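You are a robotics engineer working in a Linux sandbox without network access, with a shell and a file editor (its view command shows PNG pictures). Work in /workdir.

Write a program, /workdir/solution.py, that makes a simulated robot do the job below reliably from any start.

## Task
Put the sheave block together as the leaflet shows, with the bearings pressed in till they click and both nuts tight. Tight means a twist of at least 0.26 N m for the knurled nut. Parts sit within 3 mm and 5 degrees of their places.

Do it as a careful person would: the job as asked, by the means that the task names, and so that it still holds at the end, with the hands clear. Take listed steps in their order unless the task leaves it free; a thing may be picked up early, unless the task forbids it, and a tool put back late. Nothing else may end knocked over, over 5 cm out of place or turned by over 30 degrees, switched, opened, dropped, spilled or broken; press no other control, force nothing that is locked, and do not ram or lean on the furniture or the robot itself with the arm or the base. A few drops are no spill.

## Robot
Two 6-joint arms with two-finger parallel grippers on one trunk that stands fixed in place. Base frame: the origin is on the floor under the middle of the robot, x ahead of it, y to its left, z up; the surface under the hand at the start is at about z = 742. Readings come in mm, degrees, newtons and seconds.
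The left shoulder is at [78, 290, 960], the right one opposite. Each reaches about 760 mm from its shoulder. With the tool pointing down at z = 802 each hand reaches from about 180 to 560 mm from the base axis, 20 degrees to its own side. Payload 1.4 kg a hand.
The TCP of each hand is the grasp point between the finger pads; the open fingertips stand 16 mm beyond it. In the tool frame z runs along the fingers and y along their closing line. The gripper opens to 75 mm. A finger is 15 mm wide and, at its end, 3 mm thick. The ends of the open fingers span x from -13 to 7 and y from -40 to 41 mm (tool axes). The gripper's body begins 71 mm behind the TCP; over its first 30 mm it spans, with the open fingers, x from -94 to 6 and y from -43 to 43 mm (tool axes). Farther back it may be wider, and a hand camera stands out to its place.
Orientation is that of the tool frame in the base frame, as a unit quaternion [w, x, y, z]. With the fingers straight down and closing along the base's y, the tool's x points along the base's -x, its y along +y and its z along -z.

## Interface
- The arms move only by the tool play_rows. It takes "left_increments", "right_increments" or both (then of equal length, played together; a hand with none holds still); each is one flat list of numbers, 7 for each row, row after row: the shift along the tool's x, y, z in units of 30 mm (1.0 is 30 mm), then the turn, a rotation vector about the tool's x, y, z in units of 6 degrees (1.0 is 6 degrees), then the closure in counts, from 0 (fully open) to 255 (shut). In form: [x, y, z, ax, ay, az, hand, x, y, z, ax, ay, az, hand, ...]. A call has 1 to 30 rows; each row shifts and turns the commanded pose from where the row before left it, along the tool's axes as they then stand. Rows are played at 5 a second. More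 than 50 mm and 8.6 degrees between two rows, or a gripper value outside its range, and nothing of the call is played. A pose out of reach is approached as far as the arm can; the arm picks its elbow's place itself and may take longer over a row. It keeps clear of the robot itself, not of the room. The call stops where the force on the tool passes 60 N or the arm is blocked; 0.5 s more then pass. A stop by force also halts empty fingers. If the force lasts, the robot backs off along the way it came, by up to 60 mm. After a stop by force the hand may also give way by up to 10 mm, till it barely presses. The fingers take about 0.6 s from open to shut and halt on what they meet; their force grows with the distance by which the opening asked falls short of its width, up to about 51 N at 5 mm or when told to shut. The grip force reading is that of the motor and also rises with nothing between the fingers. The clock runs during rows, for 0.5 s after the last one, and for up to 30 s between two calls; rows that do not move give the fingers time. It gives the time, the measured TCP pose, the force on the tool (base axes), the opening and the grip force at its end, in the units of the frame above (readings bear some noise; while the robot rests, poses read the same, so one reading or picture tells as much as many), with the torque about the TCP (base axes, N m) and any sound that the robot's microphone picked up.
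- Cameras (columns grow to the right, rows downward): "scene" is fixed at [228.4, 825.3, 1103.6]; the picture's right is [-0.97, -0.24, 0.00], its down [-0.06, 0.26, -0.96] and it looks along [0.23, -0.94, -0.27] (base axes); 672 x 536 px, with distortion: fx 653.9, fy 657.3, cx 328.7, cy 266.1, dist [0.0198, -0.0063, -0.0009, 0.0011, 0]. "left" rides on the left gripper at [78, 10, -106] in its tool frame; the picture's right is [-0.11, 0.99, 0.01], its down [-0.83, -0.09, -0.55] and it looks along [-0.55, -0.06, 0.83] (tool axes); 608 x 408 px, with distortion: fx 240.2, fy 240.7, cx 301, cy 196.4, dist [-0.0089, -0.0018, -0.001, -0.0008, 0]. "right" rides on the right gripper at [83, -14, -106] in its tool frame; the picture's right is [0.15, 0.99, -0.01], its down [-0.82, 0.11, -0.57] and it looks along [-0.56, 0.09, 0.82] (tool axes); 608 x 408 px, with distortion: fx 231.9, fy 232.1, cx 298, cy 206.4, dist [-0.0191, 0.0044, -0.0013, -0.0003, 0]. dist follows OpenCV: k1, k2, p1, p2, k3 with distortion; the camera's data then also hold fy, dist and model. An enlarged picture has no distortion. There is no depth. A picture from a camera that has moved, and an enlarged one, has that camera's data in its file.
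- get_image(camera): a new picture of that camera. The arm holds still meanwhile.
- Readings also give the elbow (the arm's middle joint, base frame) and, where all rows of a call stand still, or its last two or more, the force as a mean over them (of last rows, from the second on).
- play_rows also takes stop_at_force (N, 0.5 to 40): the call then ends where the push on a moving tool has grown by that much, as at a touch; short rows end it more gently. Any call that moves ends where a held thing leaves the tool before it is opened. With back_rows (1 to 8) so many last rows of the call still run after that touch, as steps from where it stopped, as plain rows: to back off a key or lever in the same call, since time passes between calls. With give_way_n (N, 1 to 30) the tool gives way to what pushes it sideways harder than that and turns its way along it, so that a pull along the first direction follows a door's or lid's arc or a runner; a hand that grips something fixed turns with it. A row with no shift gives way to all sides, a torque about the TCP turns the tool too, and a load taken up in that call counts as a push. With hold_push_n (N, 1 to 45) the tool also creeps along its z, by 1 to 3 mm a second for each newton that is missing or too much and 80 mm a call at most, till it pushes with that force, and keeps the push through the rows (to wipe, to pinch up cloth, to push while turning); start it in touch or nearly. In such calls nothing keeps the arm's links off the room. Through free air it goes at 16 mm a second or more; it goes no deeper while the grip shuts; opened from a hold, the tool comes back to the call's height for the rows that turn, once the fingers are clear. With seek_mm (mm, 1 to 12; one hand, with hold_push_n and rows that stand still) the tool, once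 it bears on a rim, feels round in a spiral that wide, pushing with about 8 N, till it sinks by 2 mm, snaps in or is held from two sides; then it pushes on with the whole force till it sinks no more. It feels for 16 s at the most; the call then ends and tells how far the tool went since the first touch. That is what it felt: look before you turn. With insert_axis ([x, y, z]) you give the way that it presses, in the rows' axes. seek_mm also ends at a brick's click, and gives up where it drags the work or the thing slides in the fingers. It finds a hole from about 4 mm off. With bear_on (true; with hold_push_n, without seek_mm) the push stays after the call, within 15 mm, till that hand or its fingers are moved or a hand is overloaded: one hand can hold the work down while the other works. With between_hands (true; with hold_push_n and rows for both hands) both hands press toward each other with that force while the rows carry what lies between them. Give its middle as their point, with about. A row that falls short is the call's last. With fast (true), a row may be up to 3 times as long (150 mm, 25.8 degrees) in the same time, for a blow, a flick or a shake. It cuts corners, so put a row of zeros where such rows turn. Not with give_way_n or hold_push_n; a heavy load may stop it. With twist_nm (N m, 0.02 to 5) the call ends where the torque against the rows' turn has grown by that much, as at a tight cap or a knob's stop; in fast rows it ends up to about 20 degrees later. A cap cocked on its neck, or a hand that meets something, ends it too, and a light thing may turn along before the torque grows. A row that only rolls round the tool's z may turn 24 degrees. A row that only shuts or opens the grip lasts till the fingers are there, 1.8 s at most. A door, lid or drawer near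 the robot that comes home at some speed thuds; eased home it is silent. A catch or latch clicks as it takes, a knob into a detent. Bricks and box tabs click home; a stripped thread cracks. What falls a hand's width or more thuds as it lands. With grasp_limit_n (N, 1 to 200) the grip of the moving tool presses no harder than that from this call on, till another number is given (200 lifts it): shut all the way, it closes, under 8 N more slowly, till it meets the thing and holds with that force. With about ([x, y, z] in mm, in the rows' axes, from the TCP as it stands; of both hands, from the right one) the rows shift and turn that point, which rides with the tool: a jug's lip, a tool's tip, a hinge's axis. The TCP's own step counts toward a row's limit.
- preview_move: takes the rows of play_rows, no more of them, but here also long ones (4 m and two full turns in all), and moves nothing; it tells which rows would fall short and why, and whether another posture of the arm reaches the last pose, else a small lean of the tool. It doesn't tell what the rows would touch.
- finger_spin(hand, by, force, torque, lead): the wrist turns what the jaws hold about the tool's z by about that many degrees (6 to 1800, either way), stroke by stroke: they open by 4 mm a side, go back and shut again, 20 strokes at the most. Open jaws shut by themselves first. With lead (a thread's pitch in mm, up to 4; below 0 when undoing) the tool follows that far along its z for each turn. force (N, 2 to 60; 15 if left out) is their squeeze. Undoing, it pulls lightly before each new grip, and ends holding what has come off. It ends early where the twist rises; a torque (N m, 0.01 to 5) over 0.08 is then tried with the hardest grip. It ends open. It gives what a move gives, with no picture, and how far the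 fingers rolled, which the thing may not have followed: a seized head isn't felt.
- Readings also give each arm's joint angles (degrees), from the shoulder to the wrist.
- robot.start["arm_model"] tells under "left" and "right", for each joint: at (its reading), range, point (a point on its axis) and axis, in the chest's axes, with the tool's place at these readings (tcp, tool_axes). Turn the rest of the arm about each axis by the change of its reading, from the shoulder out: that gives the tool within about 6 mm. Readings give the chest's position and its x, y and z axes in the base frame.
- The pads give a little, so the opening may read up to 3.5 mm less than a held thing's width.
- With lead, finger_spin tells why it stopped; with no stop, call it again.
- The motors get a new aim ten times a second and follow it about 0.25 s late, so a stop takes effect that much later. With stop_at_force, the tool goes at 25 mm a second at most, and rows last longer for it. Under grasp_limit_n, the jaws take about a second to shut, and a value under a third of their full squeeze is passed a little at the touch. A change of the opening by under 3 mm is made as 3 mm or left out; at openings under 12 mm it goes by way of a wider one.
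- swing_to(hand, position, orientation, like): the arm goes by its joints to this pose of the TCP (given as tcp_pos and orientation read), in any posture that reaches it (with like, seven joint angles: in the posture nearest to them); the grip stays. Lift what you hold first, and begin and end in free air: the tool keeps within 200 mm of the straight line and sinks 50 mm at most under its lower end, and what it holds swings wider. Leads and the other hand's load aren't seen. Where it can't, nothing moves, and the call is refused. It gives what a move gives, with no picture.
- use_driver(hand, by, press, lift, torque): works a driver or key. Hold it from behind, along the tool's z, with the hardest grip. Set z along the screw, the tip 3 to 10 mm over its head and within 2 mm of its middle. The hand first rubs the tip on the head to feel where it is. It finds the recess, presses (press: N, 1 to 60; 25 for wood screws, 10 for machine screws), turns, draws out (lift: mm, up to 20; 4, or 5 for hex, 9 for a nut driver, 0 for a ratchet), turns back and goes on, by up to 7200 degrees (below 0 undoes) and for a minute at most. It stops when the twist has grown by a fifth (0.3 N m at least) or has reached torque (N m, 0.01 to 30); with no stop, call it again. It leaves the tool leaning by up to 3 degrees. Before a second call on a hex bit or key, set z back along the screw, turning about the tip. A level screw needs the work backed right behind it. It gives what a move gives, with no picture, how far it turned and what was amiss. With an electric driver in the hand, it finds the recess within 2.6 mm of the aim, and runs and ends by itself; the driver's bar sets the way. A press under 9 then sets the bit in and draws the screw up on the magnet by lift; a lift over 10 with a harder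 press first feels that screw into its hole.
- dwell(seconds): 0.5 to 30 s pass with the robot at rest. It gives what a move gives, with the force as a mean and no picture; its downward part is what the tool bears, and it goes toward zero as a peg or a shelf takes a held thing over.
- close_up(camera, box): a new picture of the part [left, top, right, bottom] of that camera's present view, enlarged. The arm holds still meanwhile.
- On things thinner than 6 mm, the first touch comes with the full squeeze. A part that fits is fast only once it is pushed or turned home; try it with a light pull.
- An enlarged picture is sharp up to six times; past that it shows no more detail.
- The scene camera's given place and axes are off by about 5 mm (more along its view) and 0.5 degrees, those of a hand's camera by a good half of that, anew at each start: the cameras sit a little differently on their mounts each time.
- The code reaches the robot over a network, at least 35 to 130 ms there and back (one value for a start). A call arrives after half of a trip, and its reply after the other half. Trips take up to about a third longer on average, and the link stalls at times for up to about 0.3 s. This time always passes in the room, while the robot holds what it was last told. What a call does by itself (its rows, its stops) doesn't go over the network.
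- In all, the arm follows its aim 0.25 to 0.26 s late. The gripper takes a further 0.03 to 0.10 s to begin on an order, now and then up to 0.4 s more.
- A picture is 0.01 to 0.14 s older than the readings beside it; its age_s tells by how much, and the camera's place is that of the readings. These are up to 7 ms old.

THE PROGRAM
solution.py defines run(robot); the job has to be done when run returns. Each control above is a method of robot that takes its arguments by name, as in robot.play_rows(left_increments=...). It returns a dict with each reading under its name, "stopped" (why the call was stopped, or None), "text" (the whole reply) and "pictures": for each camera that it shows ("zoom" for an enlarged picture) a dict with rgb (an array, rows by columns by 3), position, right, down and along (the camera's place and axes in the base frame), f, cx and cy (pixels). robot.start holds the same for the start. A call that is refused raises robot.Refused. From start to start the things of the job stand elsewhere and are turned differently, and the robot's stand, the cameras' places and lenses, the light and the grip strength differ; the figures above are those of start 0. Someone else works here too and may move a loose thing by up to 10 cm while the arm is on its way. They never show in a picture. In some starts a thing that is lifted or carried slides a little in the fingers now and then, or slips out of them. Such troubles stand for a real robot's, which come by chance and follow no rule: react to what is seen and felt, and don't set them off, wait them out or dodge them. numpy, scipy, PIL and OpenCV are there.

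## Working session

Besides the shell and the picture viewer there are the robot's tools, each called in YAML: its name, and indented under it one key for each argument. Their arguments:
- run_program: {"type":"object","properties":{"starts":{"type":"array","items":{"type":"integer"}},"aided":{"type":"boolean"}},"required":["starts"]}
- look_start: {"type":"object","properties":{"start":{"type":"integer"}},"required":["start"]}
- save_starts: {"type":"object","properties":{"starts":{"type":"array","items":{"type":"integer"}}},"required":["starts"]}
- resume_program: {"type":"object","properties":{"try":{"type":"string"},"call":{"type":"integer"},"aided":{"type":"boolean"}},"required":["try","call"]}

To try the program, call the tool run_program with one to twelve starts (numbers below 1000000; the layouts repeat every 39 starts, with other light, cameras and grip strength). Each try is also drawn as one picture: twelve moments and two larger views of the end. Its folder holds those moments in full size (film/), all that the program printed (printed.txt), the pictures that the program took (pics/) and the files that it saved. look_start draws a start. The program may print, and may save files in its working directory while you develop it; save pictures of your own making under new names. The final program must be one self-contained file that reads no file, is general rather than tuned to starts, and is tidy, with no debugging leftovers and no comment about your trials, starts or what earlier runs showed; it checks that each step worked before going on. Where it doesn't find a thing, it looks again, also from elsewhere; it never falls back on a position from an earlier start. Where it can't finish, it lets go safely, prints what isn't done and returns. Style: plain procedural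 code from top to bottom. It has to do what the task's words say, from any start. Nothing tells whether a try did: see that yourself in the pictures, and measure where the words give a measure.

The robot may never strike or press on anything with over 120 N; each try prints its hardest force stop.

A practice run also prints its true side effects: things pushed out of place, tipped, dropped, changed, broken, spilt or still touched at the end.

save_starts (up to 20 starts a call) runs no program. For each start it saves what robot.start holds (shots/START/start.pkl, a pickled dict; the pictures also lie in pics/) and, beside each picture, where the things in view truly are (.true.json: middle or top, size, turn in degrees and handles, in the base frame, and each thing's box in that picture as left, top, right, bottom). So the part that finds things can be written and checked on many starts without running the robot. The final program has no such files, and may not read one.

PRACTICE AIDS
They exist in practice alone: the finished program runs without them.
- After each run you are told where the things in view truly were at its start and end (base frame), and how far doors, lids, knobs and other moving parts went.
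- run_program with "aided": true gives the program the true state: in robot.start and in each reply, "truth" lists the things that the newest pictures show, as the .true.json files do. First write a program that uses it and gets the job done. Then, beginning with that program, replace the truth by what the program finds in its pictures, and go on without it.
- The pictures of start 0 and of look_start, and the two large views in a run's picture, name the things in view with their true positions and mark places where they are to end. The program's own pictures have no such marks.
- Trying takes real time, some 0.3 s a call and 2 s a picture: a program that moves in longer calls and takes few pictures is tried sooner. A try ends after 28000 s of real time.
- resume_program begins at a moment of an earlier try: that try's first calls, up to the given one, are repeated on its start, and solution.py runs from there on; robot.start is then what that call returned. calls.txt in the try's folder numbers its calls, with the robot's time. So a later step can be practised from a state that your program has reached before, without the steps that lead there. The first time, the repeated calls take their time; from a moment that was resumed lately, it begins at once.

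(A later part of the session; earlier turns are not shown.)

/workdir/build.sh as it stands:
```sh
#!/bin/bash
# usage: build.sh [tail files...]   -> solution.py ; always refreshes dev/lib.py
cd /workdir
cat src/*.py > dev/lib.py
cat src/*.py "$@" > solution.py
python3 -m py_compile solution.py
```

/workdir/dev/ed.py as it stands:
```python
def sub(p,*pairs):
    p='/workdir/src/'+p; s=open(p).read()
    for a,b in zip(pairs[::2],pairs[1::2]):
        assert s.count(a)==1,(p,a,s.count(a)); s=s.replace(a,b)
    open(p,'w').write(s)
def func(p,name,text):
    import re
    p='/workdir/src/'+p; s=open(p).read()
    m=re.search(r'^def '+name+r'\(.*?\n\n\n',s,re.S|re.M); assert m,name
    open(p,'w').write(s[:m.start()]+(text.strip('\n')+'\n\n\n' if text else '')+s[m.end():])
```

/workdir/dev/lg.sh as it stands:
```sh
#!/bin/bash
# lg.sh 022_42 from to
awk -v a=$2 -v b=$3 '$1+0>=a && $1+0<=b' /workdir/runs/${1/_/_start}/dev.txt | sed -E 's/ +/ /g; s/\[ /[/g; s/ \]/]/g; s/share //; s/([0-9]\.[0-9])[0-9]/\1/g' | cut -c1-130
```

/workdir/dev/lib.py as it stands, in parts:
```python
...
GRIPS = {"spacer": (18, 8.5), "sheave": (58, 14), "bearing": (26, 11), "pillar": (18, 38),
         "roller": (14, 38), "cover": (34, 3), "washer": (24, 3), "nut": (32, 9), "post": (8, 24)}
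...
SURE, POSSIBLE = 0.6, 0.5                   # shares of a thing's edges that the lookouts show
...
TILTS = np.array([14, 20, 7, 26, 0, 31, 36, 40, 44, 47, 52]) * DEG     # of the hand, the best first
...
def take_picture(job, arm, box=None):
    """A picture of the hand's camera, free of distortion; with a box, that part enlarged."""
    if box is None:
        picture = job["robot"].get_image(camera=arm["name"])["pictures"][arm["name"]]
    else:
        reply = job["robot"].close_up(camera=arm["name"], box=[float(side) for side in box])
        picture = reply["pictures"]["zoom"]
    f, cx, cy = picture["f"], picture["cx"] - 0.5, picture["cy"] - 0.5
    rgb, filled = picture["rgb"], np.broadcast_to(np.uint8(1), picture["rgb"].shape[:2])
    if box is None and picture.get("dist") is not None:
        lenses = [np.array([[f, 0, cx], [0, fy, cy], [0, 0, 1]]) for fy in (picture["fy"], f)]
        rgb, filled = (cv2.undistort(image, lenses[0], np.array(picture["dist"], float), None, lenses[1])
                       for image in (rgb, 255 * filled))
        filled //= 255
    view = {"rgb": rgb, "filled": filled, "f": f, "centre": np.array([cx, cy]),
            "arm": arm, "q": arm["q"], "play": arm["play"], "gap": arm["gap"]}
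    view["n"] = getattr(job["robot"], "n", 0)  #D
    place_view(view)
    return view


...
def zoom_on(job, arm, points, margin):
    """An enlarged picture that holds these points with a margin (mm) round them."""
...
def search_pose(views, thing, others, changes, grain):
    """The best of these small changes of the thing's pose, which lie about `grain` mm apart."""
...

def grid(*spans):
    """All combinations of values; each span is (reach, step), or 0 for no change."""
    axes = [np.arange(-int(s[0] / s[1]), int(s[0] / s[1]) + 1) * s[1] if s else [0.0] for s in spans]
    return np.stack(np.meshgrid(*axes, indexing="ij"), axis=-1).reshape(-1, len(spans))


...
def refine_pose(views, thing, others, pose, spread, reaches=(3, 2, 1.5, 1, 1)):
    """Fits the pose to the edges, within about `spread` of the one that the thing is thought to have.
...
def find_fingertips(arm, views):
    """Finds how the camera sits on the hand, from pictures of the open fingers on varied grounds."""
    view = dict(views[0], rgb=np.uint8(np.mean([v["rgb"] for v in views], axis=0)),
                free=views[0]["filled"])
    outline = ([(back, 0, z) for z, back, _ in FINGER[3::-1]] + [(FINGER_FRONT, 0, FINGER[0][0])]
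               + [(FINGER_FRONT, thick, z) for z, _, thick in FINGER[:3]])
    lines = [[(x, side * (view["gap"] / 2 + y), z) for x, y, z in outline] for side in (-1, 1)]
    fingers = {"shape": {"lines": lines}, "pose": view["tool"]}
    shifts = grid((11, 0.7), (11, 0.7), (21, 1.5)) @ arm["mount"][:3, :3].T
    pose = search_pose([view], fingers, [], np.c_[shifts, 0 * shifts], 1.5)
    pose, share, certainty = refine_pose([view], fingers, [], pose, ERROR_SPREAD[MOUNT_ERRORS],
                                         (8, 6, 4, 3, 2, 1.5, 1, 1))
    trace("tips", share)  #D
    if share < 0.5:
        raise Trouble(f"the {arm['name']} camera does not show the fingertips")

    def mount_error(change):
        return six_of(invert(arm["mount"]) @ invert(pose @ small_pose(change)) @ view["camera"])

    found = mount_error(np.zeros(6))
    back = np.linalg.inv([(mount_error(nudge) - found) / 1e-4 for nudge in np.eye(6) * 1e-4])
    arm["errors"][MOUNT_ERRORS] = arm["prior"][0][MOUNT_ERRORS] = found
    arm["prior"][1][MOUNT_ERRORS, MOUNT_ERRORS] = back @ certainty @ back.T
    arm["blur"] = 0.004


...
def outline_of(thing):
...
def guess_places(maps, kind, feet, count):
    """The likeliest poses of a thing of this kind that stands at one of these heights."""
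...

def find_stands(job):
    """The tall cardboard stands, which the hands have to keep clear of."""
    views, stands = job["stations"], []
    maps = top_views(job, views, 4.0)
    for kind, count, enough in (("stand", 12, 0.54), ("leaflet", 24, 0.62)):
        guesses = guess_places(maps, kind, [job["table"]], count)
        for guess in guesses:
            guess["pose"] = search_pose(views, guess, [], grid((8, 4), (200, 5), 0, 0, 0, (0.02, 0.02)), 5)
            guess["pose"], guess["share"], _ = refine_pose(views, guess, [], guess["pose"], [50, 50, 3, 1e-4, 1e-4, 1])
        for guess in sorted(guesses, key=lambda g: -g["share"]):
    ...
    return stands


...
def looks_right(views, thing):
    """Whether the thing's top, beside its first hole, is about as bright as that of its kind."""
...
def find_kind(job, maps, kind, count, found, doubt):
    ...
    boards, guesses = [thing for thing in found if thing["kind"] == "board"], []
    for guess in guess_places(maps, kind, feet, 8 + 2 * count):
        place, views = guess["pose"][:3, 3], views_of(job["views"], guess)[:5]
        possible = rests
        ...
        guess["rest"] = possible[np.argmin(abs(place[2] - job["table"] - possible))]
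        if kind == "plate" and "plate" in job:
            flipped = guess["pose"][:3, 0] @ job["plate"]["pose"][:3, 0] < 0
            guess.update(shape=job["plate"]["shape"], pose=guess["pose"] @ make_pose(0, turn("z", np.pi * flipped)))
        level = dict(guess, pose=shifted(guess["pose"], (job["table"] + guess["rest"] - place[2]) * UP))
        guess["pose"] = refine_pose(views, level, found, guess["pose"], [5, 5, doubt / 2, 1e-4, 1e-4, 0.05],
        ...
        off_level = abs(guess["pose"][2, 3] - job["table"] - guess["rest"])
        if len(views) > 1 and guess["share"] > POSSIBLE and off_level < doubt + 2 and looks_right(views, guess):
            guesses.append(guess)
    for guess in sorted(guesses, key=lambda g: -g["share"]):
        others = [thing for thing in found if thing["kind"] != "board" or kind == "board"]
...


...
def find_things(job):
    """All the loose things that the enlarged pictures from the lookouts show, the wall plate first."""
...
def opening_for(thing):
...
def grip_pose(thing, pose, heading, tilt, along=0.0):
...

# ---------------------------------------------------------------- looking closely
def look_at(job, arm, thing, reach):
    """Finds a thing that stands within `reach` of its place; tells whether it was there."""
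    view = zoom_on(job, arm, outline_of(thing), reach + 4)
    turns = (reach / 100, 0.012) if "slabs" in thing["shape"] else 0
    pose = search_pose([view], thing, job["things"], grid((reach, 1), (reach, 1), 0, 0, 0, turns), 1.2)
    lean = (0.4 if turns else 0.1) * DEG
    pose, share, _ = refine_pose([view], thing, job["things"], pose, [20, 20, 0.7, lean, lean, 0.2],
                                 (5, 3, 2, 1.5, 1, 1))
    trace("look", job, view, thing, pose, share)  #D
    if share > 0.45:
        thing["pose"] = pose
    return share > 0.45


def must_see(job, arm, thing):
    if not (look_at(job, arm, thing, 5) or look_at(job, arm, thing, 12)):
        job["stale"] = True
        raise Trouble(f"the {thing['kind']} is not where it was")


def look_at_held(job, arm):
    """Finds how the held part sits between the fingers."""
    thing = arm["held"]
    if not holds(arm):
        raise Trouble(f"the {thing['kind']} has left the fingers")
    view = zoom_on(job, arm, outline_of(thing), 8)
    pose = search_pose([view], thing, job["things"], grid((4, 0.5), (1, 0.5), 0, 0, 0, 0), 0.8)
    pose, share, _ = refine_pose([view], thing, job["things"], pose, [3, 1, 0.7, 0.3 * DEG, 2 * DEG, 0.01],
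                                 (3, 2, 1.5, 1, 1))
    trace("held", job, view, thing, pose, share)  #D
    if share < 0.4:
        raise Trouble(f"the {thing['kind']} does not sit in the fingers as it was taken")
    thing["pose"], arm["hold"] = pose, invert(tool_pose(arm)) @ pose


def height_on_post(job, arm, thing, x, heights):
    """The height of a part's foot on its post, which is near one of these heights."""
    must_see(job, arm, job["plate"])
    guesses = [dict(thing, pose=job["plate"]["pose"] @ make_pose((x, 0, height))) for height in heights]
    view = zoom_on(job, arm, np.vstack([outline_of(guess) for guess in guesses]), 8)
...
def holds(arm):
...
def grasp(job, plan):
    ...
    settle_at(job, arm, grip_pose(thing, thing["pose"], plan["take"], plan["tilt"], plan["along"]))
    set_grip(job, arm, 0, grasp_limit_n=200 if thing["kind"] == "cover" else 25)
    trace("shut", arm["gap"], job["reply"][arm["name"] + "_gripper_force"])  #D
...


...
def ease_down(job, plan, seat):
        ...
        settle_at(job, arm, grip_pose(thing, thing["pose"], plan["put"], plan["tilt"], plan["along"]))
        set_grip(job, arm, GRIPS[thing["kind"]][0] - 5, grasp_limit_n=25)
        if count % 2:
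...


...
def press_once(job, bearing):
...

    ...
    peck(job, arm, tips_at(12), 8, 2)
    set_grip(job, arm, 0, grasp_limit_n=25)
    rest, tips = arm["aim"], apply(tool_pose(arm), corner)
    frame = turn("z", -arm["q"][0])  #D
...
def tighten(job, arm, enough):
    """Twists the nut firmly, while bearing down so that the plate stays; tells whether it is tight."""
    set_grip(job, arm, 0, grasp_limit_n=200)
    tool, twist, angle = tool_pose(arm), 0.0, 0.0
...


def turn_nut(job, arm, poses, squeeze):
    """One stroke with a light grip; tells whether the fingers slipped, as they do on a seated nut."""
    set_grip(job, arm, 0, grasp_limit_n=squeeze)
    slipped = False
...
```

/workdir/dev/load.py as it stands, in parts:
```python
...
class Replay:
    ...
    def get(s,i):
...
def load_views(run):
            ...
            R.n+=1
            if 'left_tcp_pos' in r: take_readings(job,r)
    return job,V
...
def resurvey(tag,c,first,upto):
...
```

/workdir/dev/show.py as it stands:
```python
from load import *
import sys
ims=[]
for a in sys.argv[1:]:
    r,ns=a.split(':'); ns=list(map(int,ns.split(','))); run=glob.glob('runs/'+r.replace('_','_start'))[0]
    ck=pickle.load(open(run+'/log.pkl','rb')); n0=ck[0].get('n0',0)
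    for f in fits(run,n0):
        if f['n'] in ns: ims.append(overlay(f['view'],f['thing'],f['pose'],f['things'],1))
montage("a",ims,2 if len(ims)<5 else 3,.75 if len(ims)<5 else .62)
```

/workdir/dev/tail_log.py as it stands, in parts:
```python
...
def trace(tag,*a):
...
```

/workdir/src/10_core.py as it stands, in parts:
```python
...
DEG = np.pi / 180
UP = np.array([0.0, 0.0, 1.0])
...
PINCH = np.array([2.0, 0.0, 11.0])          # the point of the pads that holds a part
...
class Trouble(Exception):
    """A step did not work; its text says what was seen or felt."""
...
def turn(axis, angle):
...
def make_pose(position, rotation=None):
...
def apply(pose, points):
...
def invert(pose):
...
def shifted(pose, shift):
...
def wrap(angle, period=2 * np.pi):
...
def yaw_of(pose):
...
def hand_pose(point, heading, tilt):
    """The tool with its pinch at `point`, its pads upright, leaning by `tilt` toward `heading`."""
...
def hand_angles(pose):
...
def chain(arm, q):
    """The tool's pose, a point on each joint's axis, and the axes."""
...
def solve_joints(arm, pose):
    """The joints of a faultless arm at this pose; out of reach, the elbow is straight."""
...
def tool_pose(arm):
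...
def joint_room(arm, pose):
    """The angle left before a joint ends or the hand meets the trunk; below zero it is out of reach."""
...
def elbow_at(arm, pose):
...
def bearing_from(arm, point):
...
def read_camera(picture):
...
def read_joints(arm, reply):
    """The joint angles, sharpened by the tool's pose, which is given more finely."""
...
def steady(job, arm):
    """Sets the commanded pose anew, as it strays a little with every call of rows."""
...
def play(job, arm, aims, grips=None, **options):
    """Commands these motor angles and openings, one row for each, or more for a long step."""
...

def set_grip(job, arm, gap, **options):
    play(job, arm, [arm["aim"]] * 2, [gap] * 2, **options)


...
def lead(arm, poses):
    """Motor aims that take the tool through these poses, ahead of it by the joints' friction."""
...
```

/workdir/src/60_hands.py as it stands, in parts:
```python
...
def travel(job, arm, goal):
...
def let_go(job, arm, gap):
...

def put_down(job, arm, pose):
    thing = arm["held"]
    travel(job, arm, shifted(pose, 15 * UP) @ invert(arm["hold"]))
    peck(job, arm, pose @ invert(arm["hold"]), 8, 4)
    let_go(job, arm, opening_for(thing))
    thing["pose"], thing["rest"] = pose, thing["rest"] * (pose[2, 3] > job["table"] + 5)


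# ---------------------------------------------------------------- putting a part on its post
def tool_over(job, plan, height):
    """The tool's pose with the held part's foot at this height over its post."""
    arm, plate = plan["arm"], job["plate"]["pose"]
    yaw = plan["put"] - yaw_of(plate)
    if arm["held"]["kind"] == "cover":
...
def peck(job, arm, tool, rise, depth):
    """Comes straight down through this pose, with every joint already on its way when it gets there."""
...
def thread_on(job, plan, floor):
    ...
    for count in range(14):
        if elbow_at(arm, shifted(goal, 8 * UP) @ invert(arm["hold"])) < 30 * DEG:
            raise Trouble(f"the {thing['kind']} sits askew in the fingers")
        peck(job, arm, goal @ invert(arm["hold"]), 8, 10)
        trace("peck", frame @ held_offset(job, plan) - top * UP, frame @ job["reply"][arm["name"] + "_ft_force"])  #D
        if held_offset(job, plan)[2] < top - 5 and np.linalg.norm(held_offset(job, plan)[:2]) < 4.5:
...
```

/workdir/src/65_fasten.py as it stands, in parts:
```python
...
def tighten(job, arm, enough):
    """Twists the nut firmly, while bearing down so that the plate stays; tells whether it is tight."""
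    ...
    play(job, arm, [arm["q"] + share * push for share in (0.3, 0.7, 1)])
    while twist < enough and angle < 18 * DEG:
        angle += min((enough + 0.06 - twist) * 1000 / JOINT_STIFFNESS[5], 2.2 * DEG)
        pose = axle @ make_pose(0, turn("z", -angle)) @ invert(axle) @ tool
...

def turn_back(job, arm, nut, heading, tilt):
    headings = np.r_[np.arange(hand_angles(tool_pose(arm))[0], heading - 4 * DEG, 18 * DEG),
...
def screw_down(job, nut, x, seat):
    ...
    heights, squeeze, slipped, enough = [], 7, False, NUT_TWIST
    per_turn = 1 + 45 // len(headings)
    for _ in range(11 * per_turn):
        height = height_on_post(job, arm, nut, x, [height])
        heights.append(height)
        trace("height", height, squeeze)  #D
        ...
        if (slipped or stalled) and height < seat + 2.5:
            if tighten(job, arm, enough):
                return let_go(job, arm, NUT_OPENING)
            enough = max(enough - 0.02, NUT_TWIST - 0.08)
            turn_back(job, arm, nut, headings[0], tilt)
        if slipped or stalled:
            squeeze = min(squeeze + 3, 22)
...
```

```bash
cd /workdir && python3 - <<'E'
import sys; sys.path.insert(0,'dev')
from ed import *
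sub('40_calib.py','    if share < 0.5:','    if share < 0.7:')
func('10_core.py','take_readings','''
def note_joints(arm, q):
    arm["play"], arm["q"] = np.clip(arm["play"] + (q - arm["q"]) / (0.15 * DEG), -1, 1), q
    if arm["held"]:
        arm["held"]["pose"] = tool_pose(arm) @ arm["hold"]


def take_readings(job, reply):
    for arm in job["arms"]:
        note_joints(arm, read_joints(arm, reply))
        arm["gap"] = reply[arm["name"] + "_finger_gap"]
    job["reply"] = reply
    job["snaps"] += "snap" in str(reply.get("heard"))
''')
sub('20_pics.py','''    f, cx, cy = picture''','''    tool = read_camera(picture) @ invert(arm["mount"])
    if np.linalg.norm((tool - chain(arm, arm["q"])[0])[:3, 3]) > 0.3:      # the arm has crept on
        note_joints(arm, solve_joints(arm, tool))
    f, cx, cy = picture''')
sub('10_core.py','''def set_grip(job, arm, gap, **options):
    play(job, arm, [arm["aim"]] * 2, [gap] * 2, **options)
''','''def shut(job, arm, squeeze):
    """Closes the fingers, with the motors aimed at where they stand so that the hand stays still."""
    play(job, arm, [arm["q"]] * 2, [0, 0], grasp_limit_n=squeeze)
''')
sub('60_hands.py','set_grip(job, arm, 0, grasp_limit_n=200 if thing["kind"] == "cover" else 25)','shut(job, arm, 200 if thing["kind"] == "cover" else 25)',
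 'set_grip(job, arm, GRIPS[thing["kind"]][0] - 5, grasp_limit_n=25)','shut(job, arm, 25)')
sub('65_fasten.py','set_grip(job, arm, 0, grasp_limit_n=200)','shut(job, arm, 200)','set_grip(job, arm, 0, grasp_limit_n=squeeze)','shut(job, arm, squeeze)',
 '''    set_grip(job, arm, 0, grasp_limit_n=25)
''','''    play(job, arm, [arm["aim"]] * 2, [0, 0], grasp_limit_n=25)
''')
sub('80_steps.py','set_grip(job, arm, 0, grasp_limit_n=200)','shut(job, arm, 16)')
sub('30_edges.py','''def grid(*spans):''','''def best_fit(view, thing, others, poses, changes, spread):
    """The best of the fits that begin with a search round each of these poses, and its share of edges."""
    others, fits = [other for other in others if other is not thing], []
    for pose in poses:
        guess = dict(thing, pose=pose)
        found = search_pose([view], guess, others, changes, max(0.8, np.ptp(changes[:, :3]) / 20))
        fits.append(refine_pose([view], guess, others, found, spread, (5, 3, 2, 1.5, 1, 1))[:2])
    return max(fits, key=lambda fit: fit[1])


def grid(*spans):''')
open('src/55_look.py','w').write('''# ---------------------------------------------------------------- looking closely
def turned(pose, axis, reach, step):
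    return [pose @ make_pose(0, turn(axis, angle)) for angle in grid((reach, step)).ravel()]


def look_at(job, arm, thing, reach):
    """Finds a thing that stands within `reach` of its place; tells whether it was there."""
    view = zoom_on(job, arm, outline_of(thing), reach + 4)
    span = (reach, max(1, reach / 12))
    if "slabs" in thing["shape"]:
        poses, changes = turned(thing["pose"], "z", reach / 75, 0.15), grid(span, span, 0, 0, 0, (0.075, 0.012))
        spread = [20, 20, 1, 0.4 * DEG, 0.4 * DEG, 0.2]
    else:
        poses, changes = [thing["pose"]], grid(span, span, (2, 2), 0, 0, 0)
        spread = [20, 20, 1.5, 0.1 * DEG, 0.1 * DEG, 0.2]
    pose, share = best_fit(view, thing, job["things"], poses, changes, spread)
    trace("look", job, view, thing, pose, share)  #D
    if share > 0.45:
        thing["pose"] = pose
    return share > 0.45


def must_see(job, arm, thing):
    if not any(look_at(job, arm, thing, reach) for reach in (5, 12, 24)):
        job["stale"] = True
        raise Trouble(f"the {thing['kind']} is not where it was")


def look_at_held(job, arm):
    """Finds how the held part sits between the fingers."""
    thing = arm["held"]
    if not holds(arm):
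        raise Trouble(f"the {thing['kind']} has left the fingers")
    view = zoom_on(job, arm, outline_of(thing), 8)
    roll = (2 if thing["kind"] == "washer" else 0.3) * DEG
    fit = best_fit(view, thing, job["things"], [thing["pose"]], grid((4, 0.5), (1, 0.5), 0, 0, 0, 0),
                   [3, 1, 0.7, roll, 2 * DEG, 0.01])
    if fit[1] < (0.55 if thing["kind"] == "sheave" else 0.68):      # it may have slid or swung far
        wide = best_fit(view, thing, job["things"], turned(thing["pose"], "y", 31 * DEG, 5 * DEG),
                        grid((9, 0.75), (1, 0.5), (6, 0.75), (2 * roll, 2 * DEG), 0, 0), [9, 1, 6, roll, 4 * DEG, 0.01])
        fit = wide if wide[1] > fit[1] + 0.06 else fit
    trace("held", job, view, thing, *fit)  #D
    if fit[1] < 0.45:
        raise Trouble(f"the {thing['kind']} does not sit in the fingers as it was taken")
    thing["pose"], arm["hold"] = fit[0], invert(tool_pose(arm)) @ fit[0]


def height_on_post(job, arm, thing, x, heights):
    """The height of a part's foot on its post, which is near one of these heights."""
    must_see(job, arm, job["plate"])
    poses = [job["plate"]["pose"] @ make_pose((x, 0, height)) for height in heights]
    view = zoom_on(job, arm, np.vstack([outline_of(dict(thing, pose=pose)) for pose in poses]), 8)
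    pose, share = best_fit(view, thing, job["things"], poses, grid((1, 0.5), (1, 0.5), (4, 0.5), 0, 0, 0),
                           [0.4, 0.4, 5, DEG, DEG, 0.01])
    trace("seat", job, view, dict(thing, pose=poses[0]), pose, share)  #D
    if share < 0.4:
        job["stale"], job["placed"] = True, None
        raise Trouble(f"the {thing['kind']} is not on its post")
    height = apply(invert(job["plate"]["pose"]), pose[:3, 3])[2]
    thing["pose"] = job["plate"]["pose"] @ make_pose((x, 0, height))
    return height


''')
sub('45_find.py','''    for guess in guess_places(maps, kind, feet, 8 + 2 * count):
''','''    known = kind == "plate" and "plate" in job
    for guess in guess_block(job, maps) if known else guess_places(maps, kind, feet, 8 + 2 * count):
''','''        if kind == "plate" and "plate" in job:
            flipped = guess["pose"][:3, 0] @ job["plate"]["pose"][:3, 0] < 0
            guess.update(shape=job["plate"]["shape"], pose=guess["pose"] @ make_pose(0, turn("z", np.pi * flipped)))
''','','''        if len(views) > 1 and guess["share"] > POSSIBLE and off_level < doubt + 2 and looks_right(views, guess):
            guesses.append(guess)
''','''        if len(views) > 1 and guess["share"] > POSSIBLE and off_level < doubt + 2:
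            guesses += [guess] * (known or looks_right(views, guess))
''','''def find_stands(job):''','''def guess_block(job, maps):
    """The likeliest poses of the wall plate with all that is on it: by its outline, its cover's, or as before."""
    plate, guesses = job["plate"], guess_places(maps, "plate", [job["table"]], 8)
    for _, _, bottom, _ in plate["shape"]["slabs"][1:]:
        guesses += guess_places(maps, "cover", [job["table"] + bottom], 8)
    poses = [make_pose([*guess["pose"][:2, 3], job["table"]],
                       turn("z", yaw_of(plate["pose"]) + wrap(yaw_of(guess["pose"]) - yaw_of(plate["pose"]), np.pi)))
             for guess in guesses + [plate]]
    return [dict(plate, pose=pose) for pose in poses]


def find_stands(job):''')
E
./build.sh; cat > dev/t72.py <<'E'
from load import *
import lib
for tag,c,a,b in (('027_202',471,485,540),('027_233',594,669,725)):
    job=resurvey(tag,c,a,b); P=job['plate']; job['plate']=dict(P,pose=shifted(P['pose'],[60,40,0])); F=find_things(job)
    print([(f['kind'],round(float(f['share']),2)) for f in F],(F[0]['pose']-P['pose'])[:3,3])
E
python3 dev/t72.py; dev/lg.sh 027_224 860 945 | grep -E "tight|height|turn" | awk '{printf "%s %s %s %s; ", $2,$3,$(NF-1),$NF}'; echo; dev/lg.sh 027_198 1128 1186 | grep -E "tight|height|turn|TROU" | awk '{printf "%s %s %s %s; ", $2,$3,$(NF-1),$NF}'
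```

```text
height 59.7 59.7 7; turn 0.0 -0.7] 29.6; height 59.5 59.5 7; turn 0.1 -0.2] 30.4; height 59.2 59.2 7; height 59.0 59.0 7; tight 0.0 29.6 98.4; tight 0.0 29.2 96.2; tight 0.2 29.2 94.5; tight 0.2 29.0 92.8; tight 0.3 29.0 90.7; tight 0.3 29.0 89.5; tight 0.3 28.8 88.2; tight 0.3 28.8 87.0; tight 0.3 28.8 85.9; tight 0.1 28.8 83.7; tight 0.2 28.8 82.8; height 59.1 59.1 10; tight 0.4 30.8 99.7; tight 0.4 30.8 99.3; tight 0.4 30.8 99.0; tight 0.4 30.6 97.9; tight 0.4 30.6 97.7; tight 0.3 30.6 96.6; tight 0.4 30.4 95.7; tight 0.3 30.4 94.5; tight 0.3 30.4 92.9; tight 0.1 30.0 91.3; tight 0.1 29.6 88.6; tight 0.0 29.4 86.3; tight 0.0 29.2 84.1; tight 0.3 29.0 82.4; turn 0.1 -0.4] 23.6; height 59.1 59.1 13; tight 0.3 30.8 99.8; tight 0.4 30.8 99.1; 
turn 0.0 -0.6] 31.7; height 58.6 58.6 7; height 58.3 58.3 7; tight 0.2 30.4 85.3; tight 0.2 30.4 83.5; tight 0.0 30.4 81.4; tight 0.0 30.4 79.3; tight 0.1 30.4 76.8; tight 0.1 30.4 75.4; tight 0.1 30.4 73.1; tight 0.1 30.4 70.8; tight 0.1 30.4 68.4; TROUBLE the the mea; height 58.4 58.4 7; height 58.3 58.3 7; tight 0.4 30.7 85.9; tight 0.4 30.4 85.4; tight 0.4 30.4 85.2; tight 0.3 30.4 85.0; tight 0.5 30.1 84.0; Traceback (most recent call last):
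  File "/workdir/dev/t72.py", line 4, in <module>
    job=resurvey(tag,c,a,b); P=job['plate']; job['plate']=dict(P,pose=shifted(P['pose'],[60,40,0])); F=find_things(job)
                                                                                                       ~~~~~~~~~~~^^^^^
  File "/workdir/dev/lib.py", line 1014, in find_things
    find_kind(job, coarse if "slabs" in SHAPES[kind] else fine, kind, count, found, 20 if first else 4)
    ~~~~~~~~~^^^^^^^^^^^^^^^^^^^^^^^^^^^^^^^^^^^^^^^^^^^^^^^^^^^^^^^^^^^^^^^^^^^^^^^^^^^^^^^^^^^^^^^^^^
  File "/workdir/dev/lib.py", line 986, in find_kind
    guesses += [guess] * (known or looks_right(views, guess))
               ~~~~~~~~^~~~~~~~~~~~~~~~~~~~~~~~~~~~~~~~~~~~~~
TypeError: can't multiply sequence by non-int of type 'numpy.bool'
```

```bash
cd /workdir && python3 - <<'E'
import sys; sys.path.insert(0,'dev')
from ed import *
sub('45_find.py','''        if len(views) > 1 and guess["share"] > POSSIBLE and off_level < doubt + 2:
            guesses += [guess] * (known or looks_right(views, guess))
''','''        if len(views) > 1 and guess["share"] > POSSIBLE and off_level < doubt + 2:
            if known or looks_right(views, guess):
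                guesses.append(guess)
''')
E
./build.sh; python3 dev/t72.py; grep -E " (tight|height) " runs/027_start224/dev.txt | tail -31 | sed -E 's/ +/ /g;s/\[ /[/' | awk '{printf "%s; ", $0}'; grep " seat " runs/027_start224/dev.txt | tail -4 | cut -c1-30; dev/lg.sh 027_224 860 945 | grep "look plate" | tail -3;  python3 dev/show.py 027_224:$(grep " seat " runs/027_start224/dev.txt | tail -2 | cut -d' ' -f1 | paste -sd,)
```

```text
[('plate', 0.72), ('board', 0.9), ('nut', 0.91), ('nut', 0.89)] [-0.63  0.18 -0.14]
[('plate', 0.69), ('board', 0.85), ('nut', 0.88), ('nut', 0.83)] [-0.72  0.29 -0.42]
877 height 59.21 7; 885 height 59.08 7; 888 tight 0.07 [6.0, 2.3, 7.9] 29.6 98.41; 889 tight 0.03 [4.7, 1.9, 9.9] 29.2 96.22; 890 tight 0.2 [5.5, 1.8, 10.1] 29.2 94.57; 891 tight 0.24 [6.1, 1.4, 10.1] 29.0 92.88; 892 tight 0.32 [1.5, -0.4, 10.1] 29.0 90.79; 893 tight 0.38 [7.0, 1.8, 9.8] 29.0 89.5; 894 tight 0.32 [5.5, 1.6, 9.6] 28.8 88.28; 895 tight 0.38 [6.4, 2.8, 10.8] 28.8 87.06; 896 tight 0.37 [4.2, 0.3, 10.6] 28.8 85.98; 897 tight 0.11 [4.9, 0.4, 8.5] 28.8 83.73; 898 tight 0.29 [1.9, 1.1, 7.4] 28.8 82.84; 909 height 59.15 10; 912 tight 0.41 [4.8, 1.2, 9.0] 30.8 99.79; 913 tight 0.49 [9.4, 2.3, 9.2] 30.8 99.36; 914 tight 0.41 [5.3, 2.2, 9.2] 30.8 99.07; 915 tight 0.47 [6.9, 1.7, 9.9] 30.6 97.99; 916 tight 0.42 [9.4, 2.7, 9.9] 30.6 97.7; 917 tight 0.38 [-5.5, -2.6, 7.2] 30.6 96.69; 918 tight 0.4 [8.9, 2.4, 8.6] 30.4 95.72; 919 tight 0.35 [5.9, 1.5, 9.7] 30.4 94.54; 920 tight 0.31 [6.0, 2.3, 9.8] 30.4 92.98; 921 tight 0.16 [8.2, 2.5, 9.7] 30.0 91.35; 922 tight 0.14 [4.4, 2.0, 8.7] 29.6 88.64; 923 tight 0.04 [7.8, 2.1, 8.6] 29.4 86.3; 924 tight 0.02 [7.6, 2.8, 8.3] 29.2 84.19; 925 tight 0.32 [9.1, 2.3, 7.8] 29.0 82.4; 935 height 59.11 13; 938 tight 0.38 [-2.4, -0.7, 9.3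] 30.8 99.81; 939 tight 0.48 [5.9, 2.2, 10.2] 30.8 99.18; 877 seat nut share 0.83 [-0.33
885 seat nut share 0.85 [-0.3 
909 seat nut share 0.81 [-0.28
935 seat nut share 0.80 [-0.32
884 look plate 0.7 [-0.3 -0.1 -0.0 -0.0 -0. 0.0]
908 look plate 0.8 [-0.3 0.2 -0.0 -0.0 0.1 -0.0]
934 look plate 0.7 [-0.0 0.0 -0.4 -0. 0.0 -0.0]
```

View /workdir/v/a.png

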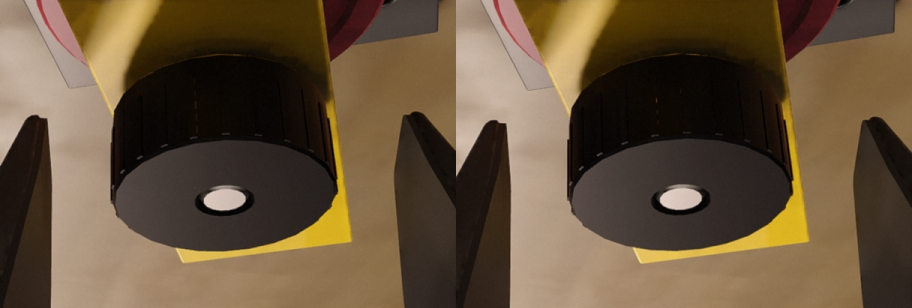

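```bash
cd /workdir && python3 - <<'E'
import sys; sys.path.insert(0,'dev')
from ed import *
func('65_fasten.py','turn_back','''
def roll_to(job, arm, nut, heading, tilt):
    """Takes the open fingers round the nut."""
    gone = heading - hand_angles(tool_pose(arm))[0]
    headings = heading - np.sign(gone) * np.r_[np.arange(abs(gone), 4 * DEG, -18 * DEG), 3 * DEG, 0, 0]
    play(job, arm, lead(arm, [grip_pose(nut, nut["pose"], h, tilt) for h in headings])[0], fast=True)
    steady(job, arm)
''')
sub('65_fasten.py','''            if tighten(job, arm, enough):''','''            roll_to(job, arm, nut, in_line, tilt)
            if tighten(job, arm, enough):''','''            turn_back(job, arm, nut, headings[0], tilt)
        if slipped''','''            roll_to(job, arm, nut, headings[0], tilt)
        if slipped''','turn_back(job','roll_to(job',
'''    per_turn = 1 + 45 // len(headings)
''','''    per_turn = 1 + 45 // len(headings)
    # The twist is read best with the hand in line with the arm.
    in_line = np.clip(bearing_from(arm, nut["pose"][:3, 3]) + 10 * DEG, headings[-4], headings[0])
''','angle < 18 * DEG','angle < 28 * DEG','(enough + 0.06 - twist)','(enough + 0.1 - twist)')
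func('60_hands.py','put_down','''
def put_down(job, arm, pose):
    """Sets the held part down at this pose, as upright as the arm can get it."""
    thing, tool = arm["held"], pose @ invert(arm["hold"])
    heading, tilt = hand_angles(tool)
    for other in sorted(TILTS, key=lambda other: abs(other - tilt)):
        if joint_room(arm, tool) < 0 or hand_angles(tool)[1] > TILTS.max() + DEG:
            tool = hand_pose(apply(tool, PINCH), heading, other)
    travel(job, arm, shifted(tool, 15 * UP))
    peck(job, arm, tool, 8, 4)
    let_go(job, arm, opening_for(thing))
    thing["pose"], thing["rest"] = pose, thing["rest"] * (pose[2, 3] > job["table"] + 5)
''')
sub('60_hands.py','''        if elbow_at(arm, shifted(goal, 8 * UP) @ invert(arm["hold"])) < 30 * DEG:
            raise Trouble(f"the {thing['kind']} sits askew in the fingers")
        peck(job, arm, goal @ invert(arm["hold"]), 8, 10)
''','''        tool = goal @ invert(arm["hold"])
        if elbow_at(arm, shifted(tool, 8 * UP)) < 30 * DEG or abs(hand_angles(tool)[1] - plan["tilt"]) > 10 * DEG:
            raise Trouble(f"the {thing['kind']} sits askew in the fingers")
        peck(job, arm, tool, 8, 10)
''')
E
./build.sh dev/tail_log.py
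```

```text
(no output)
```

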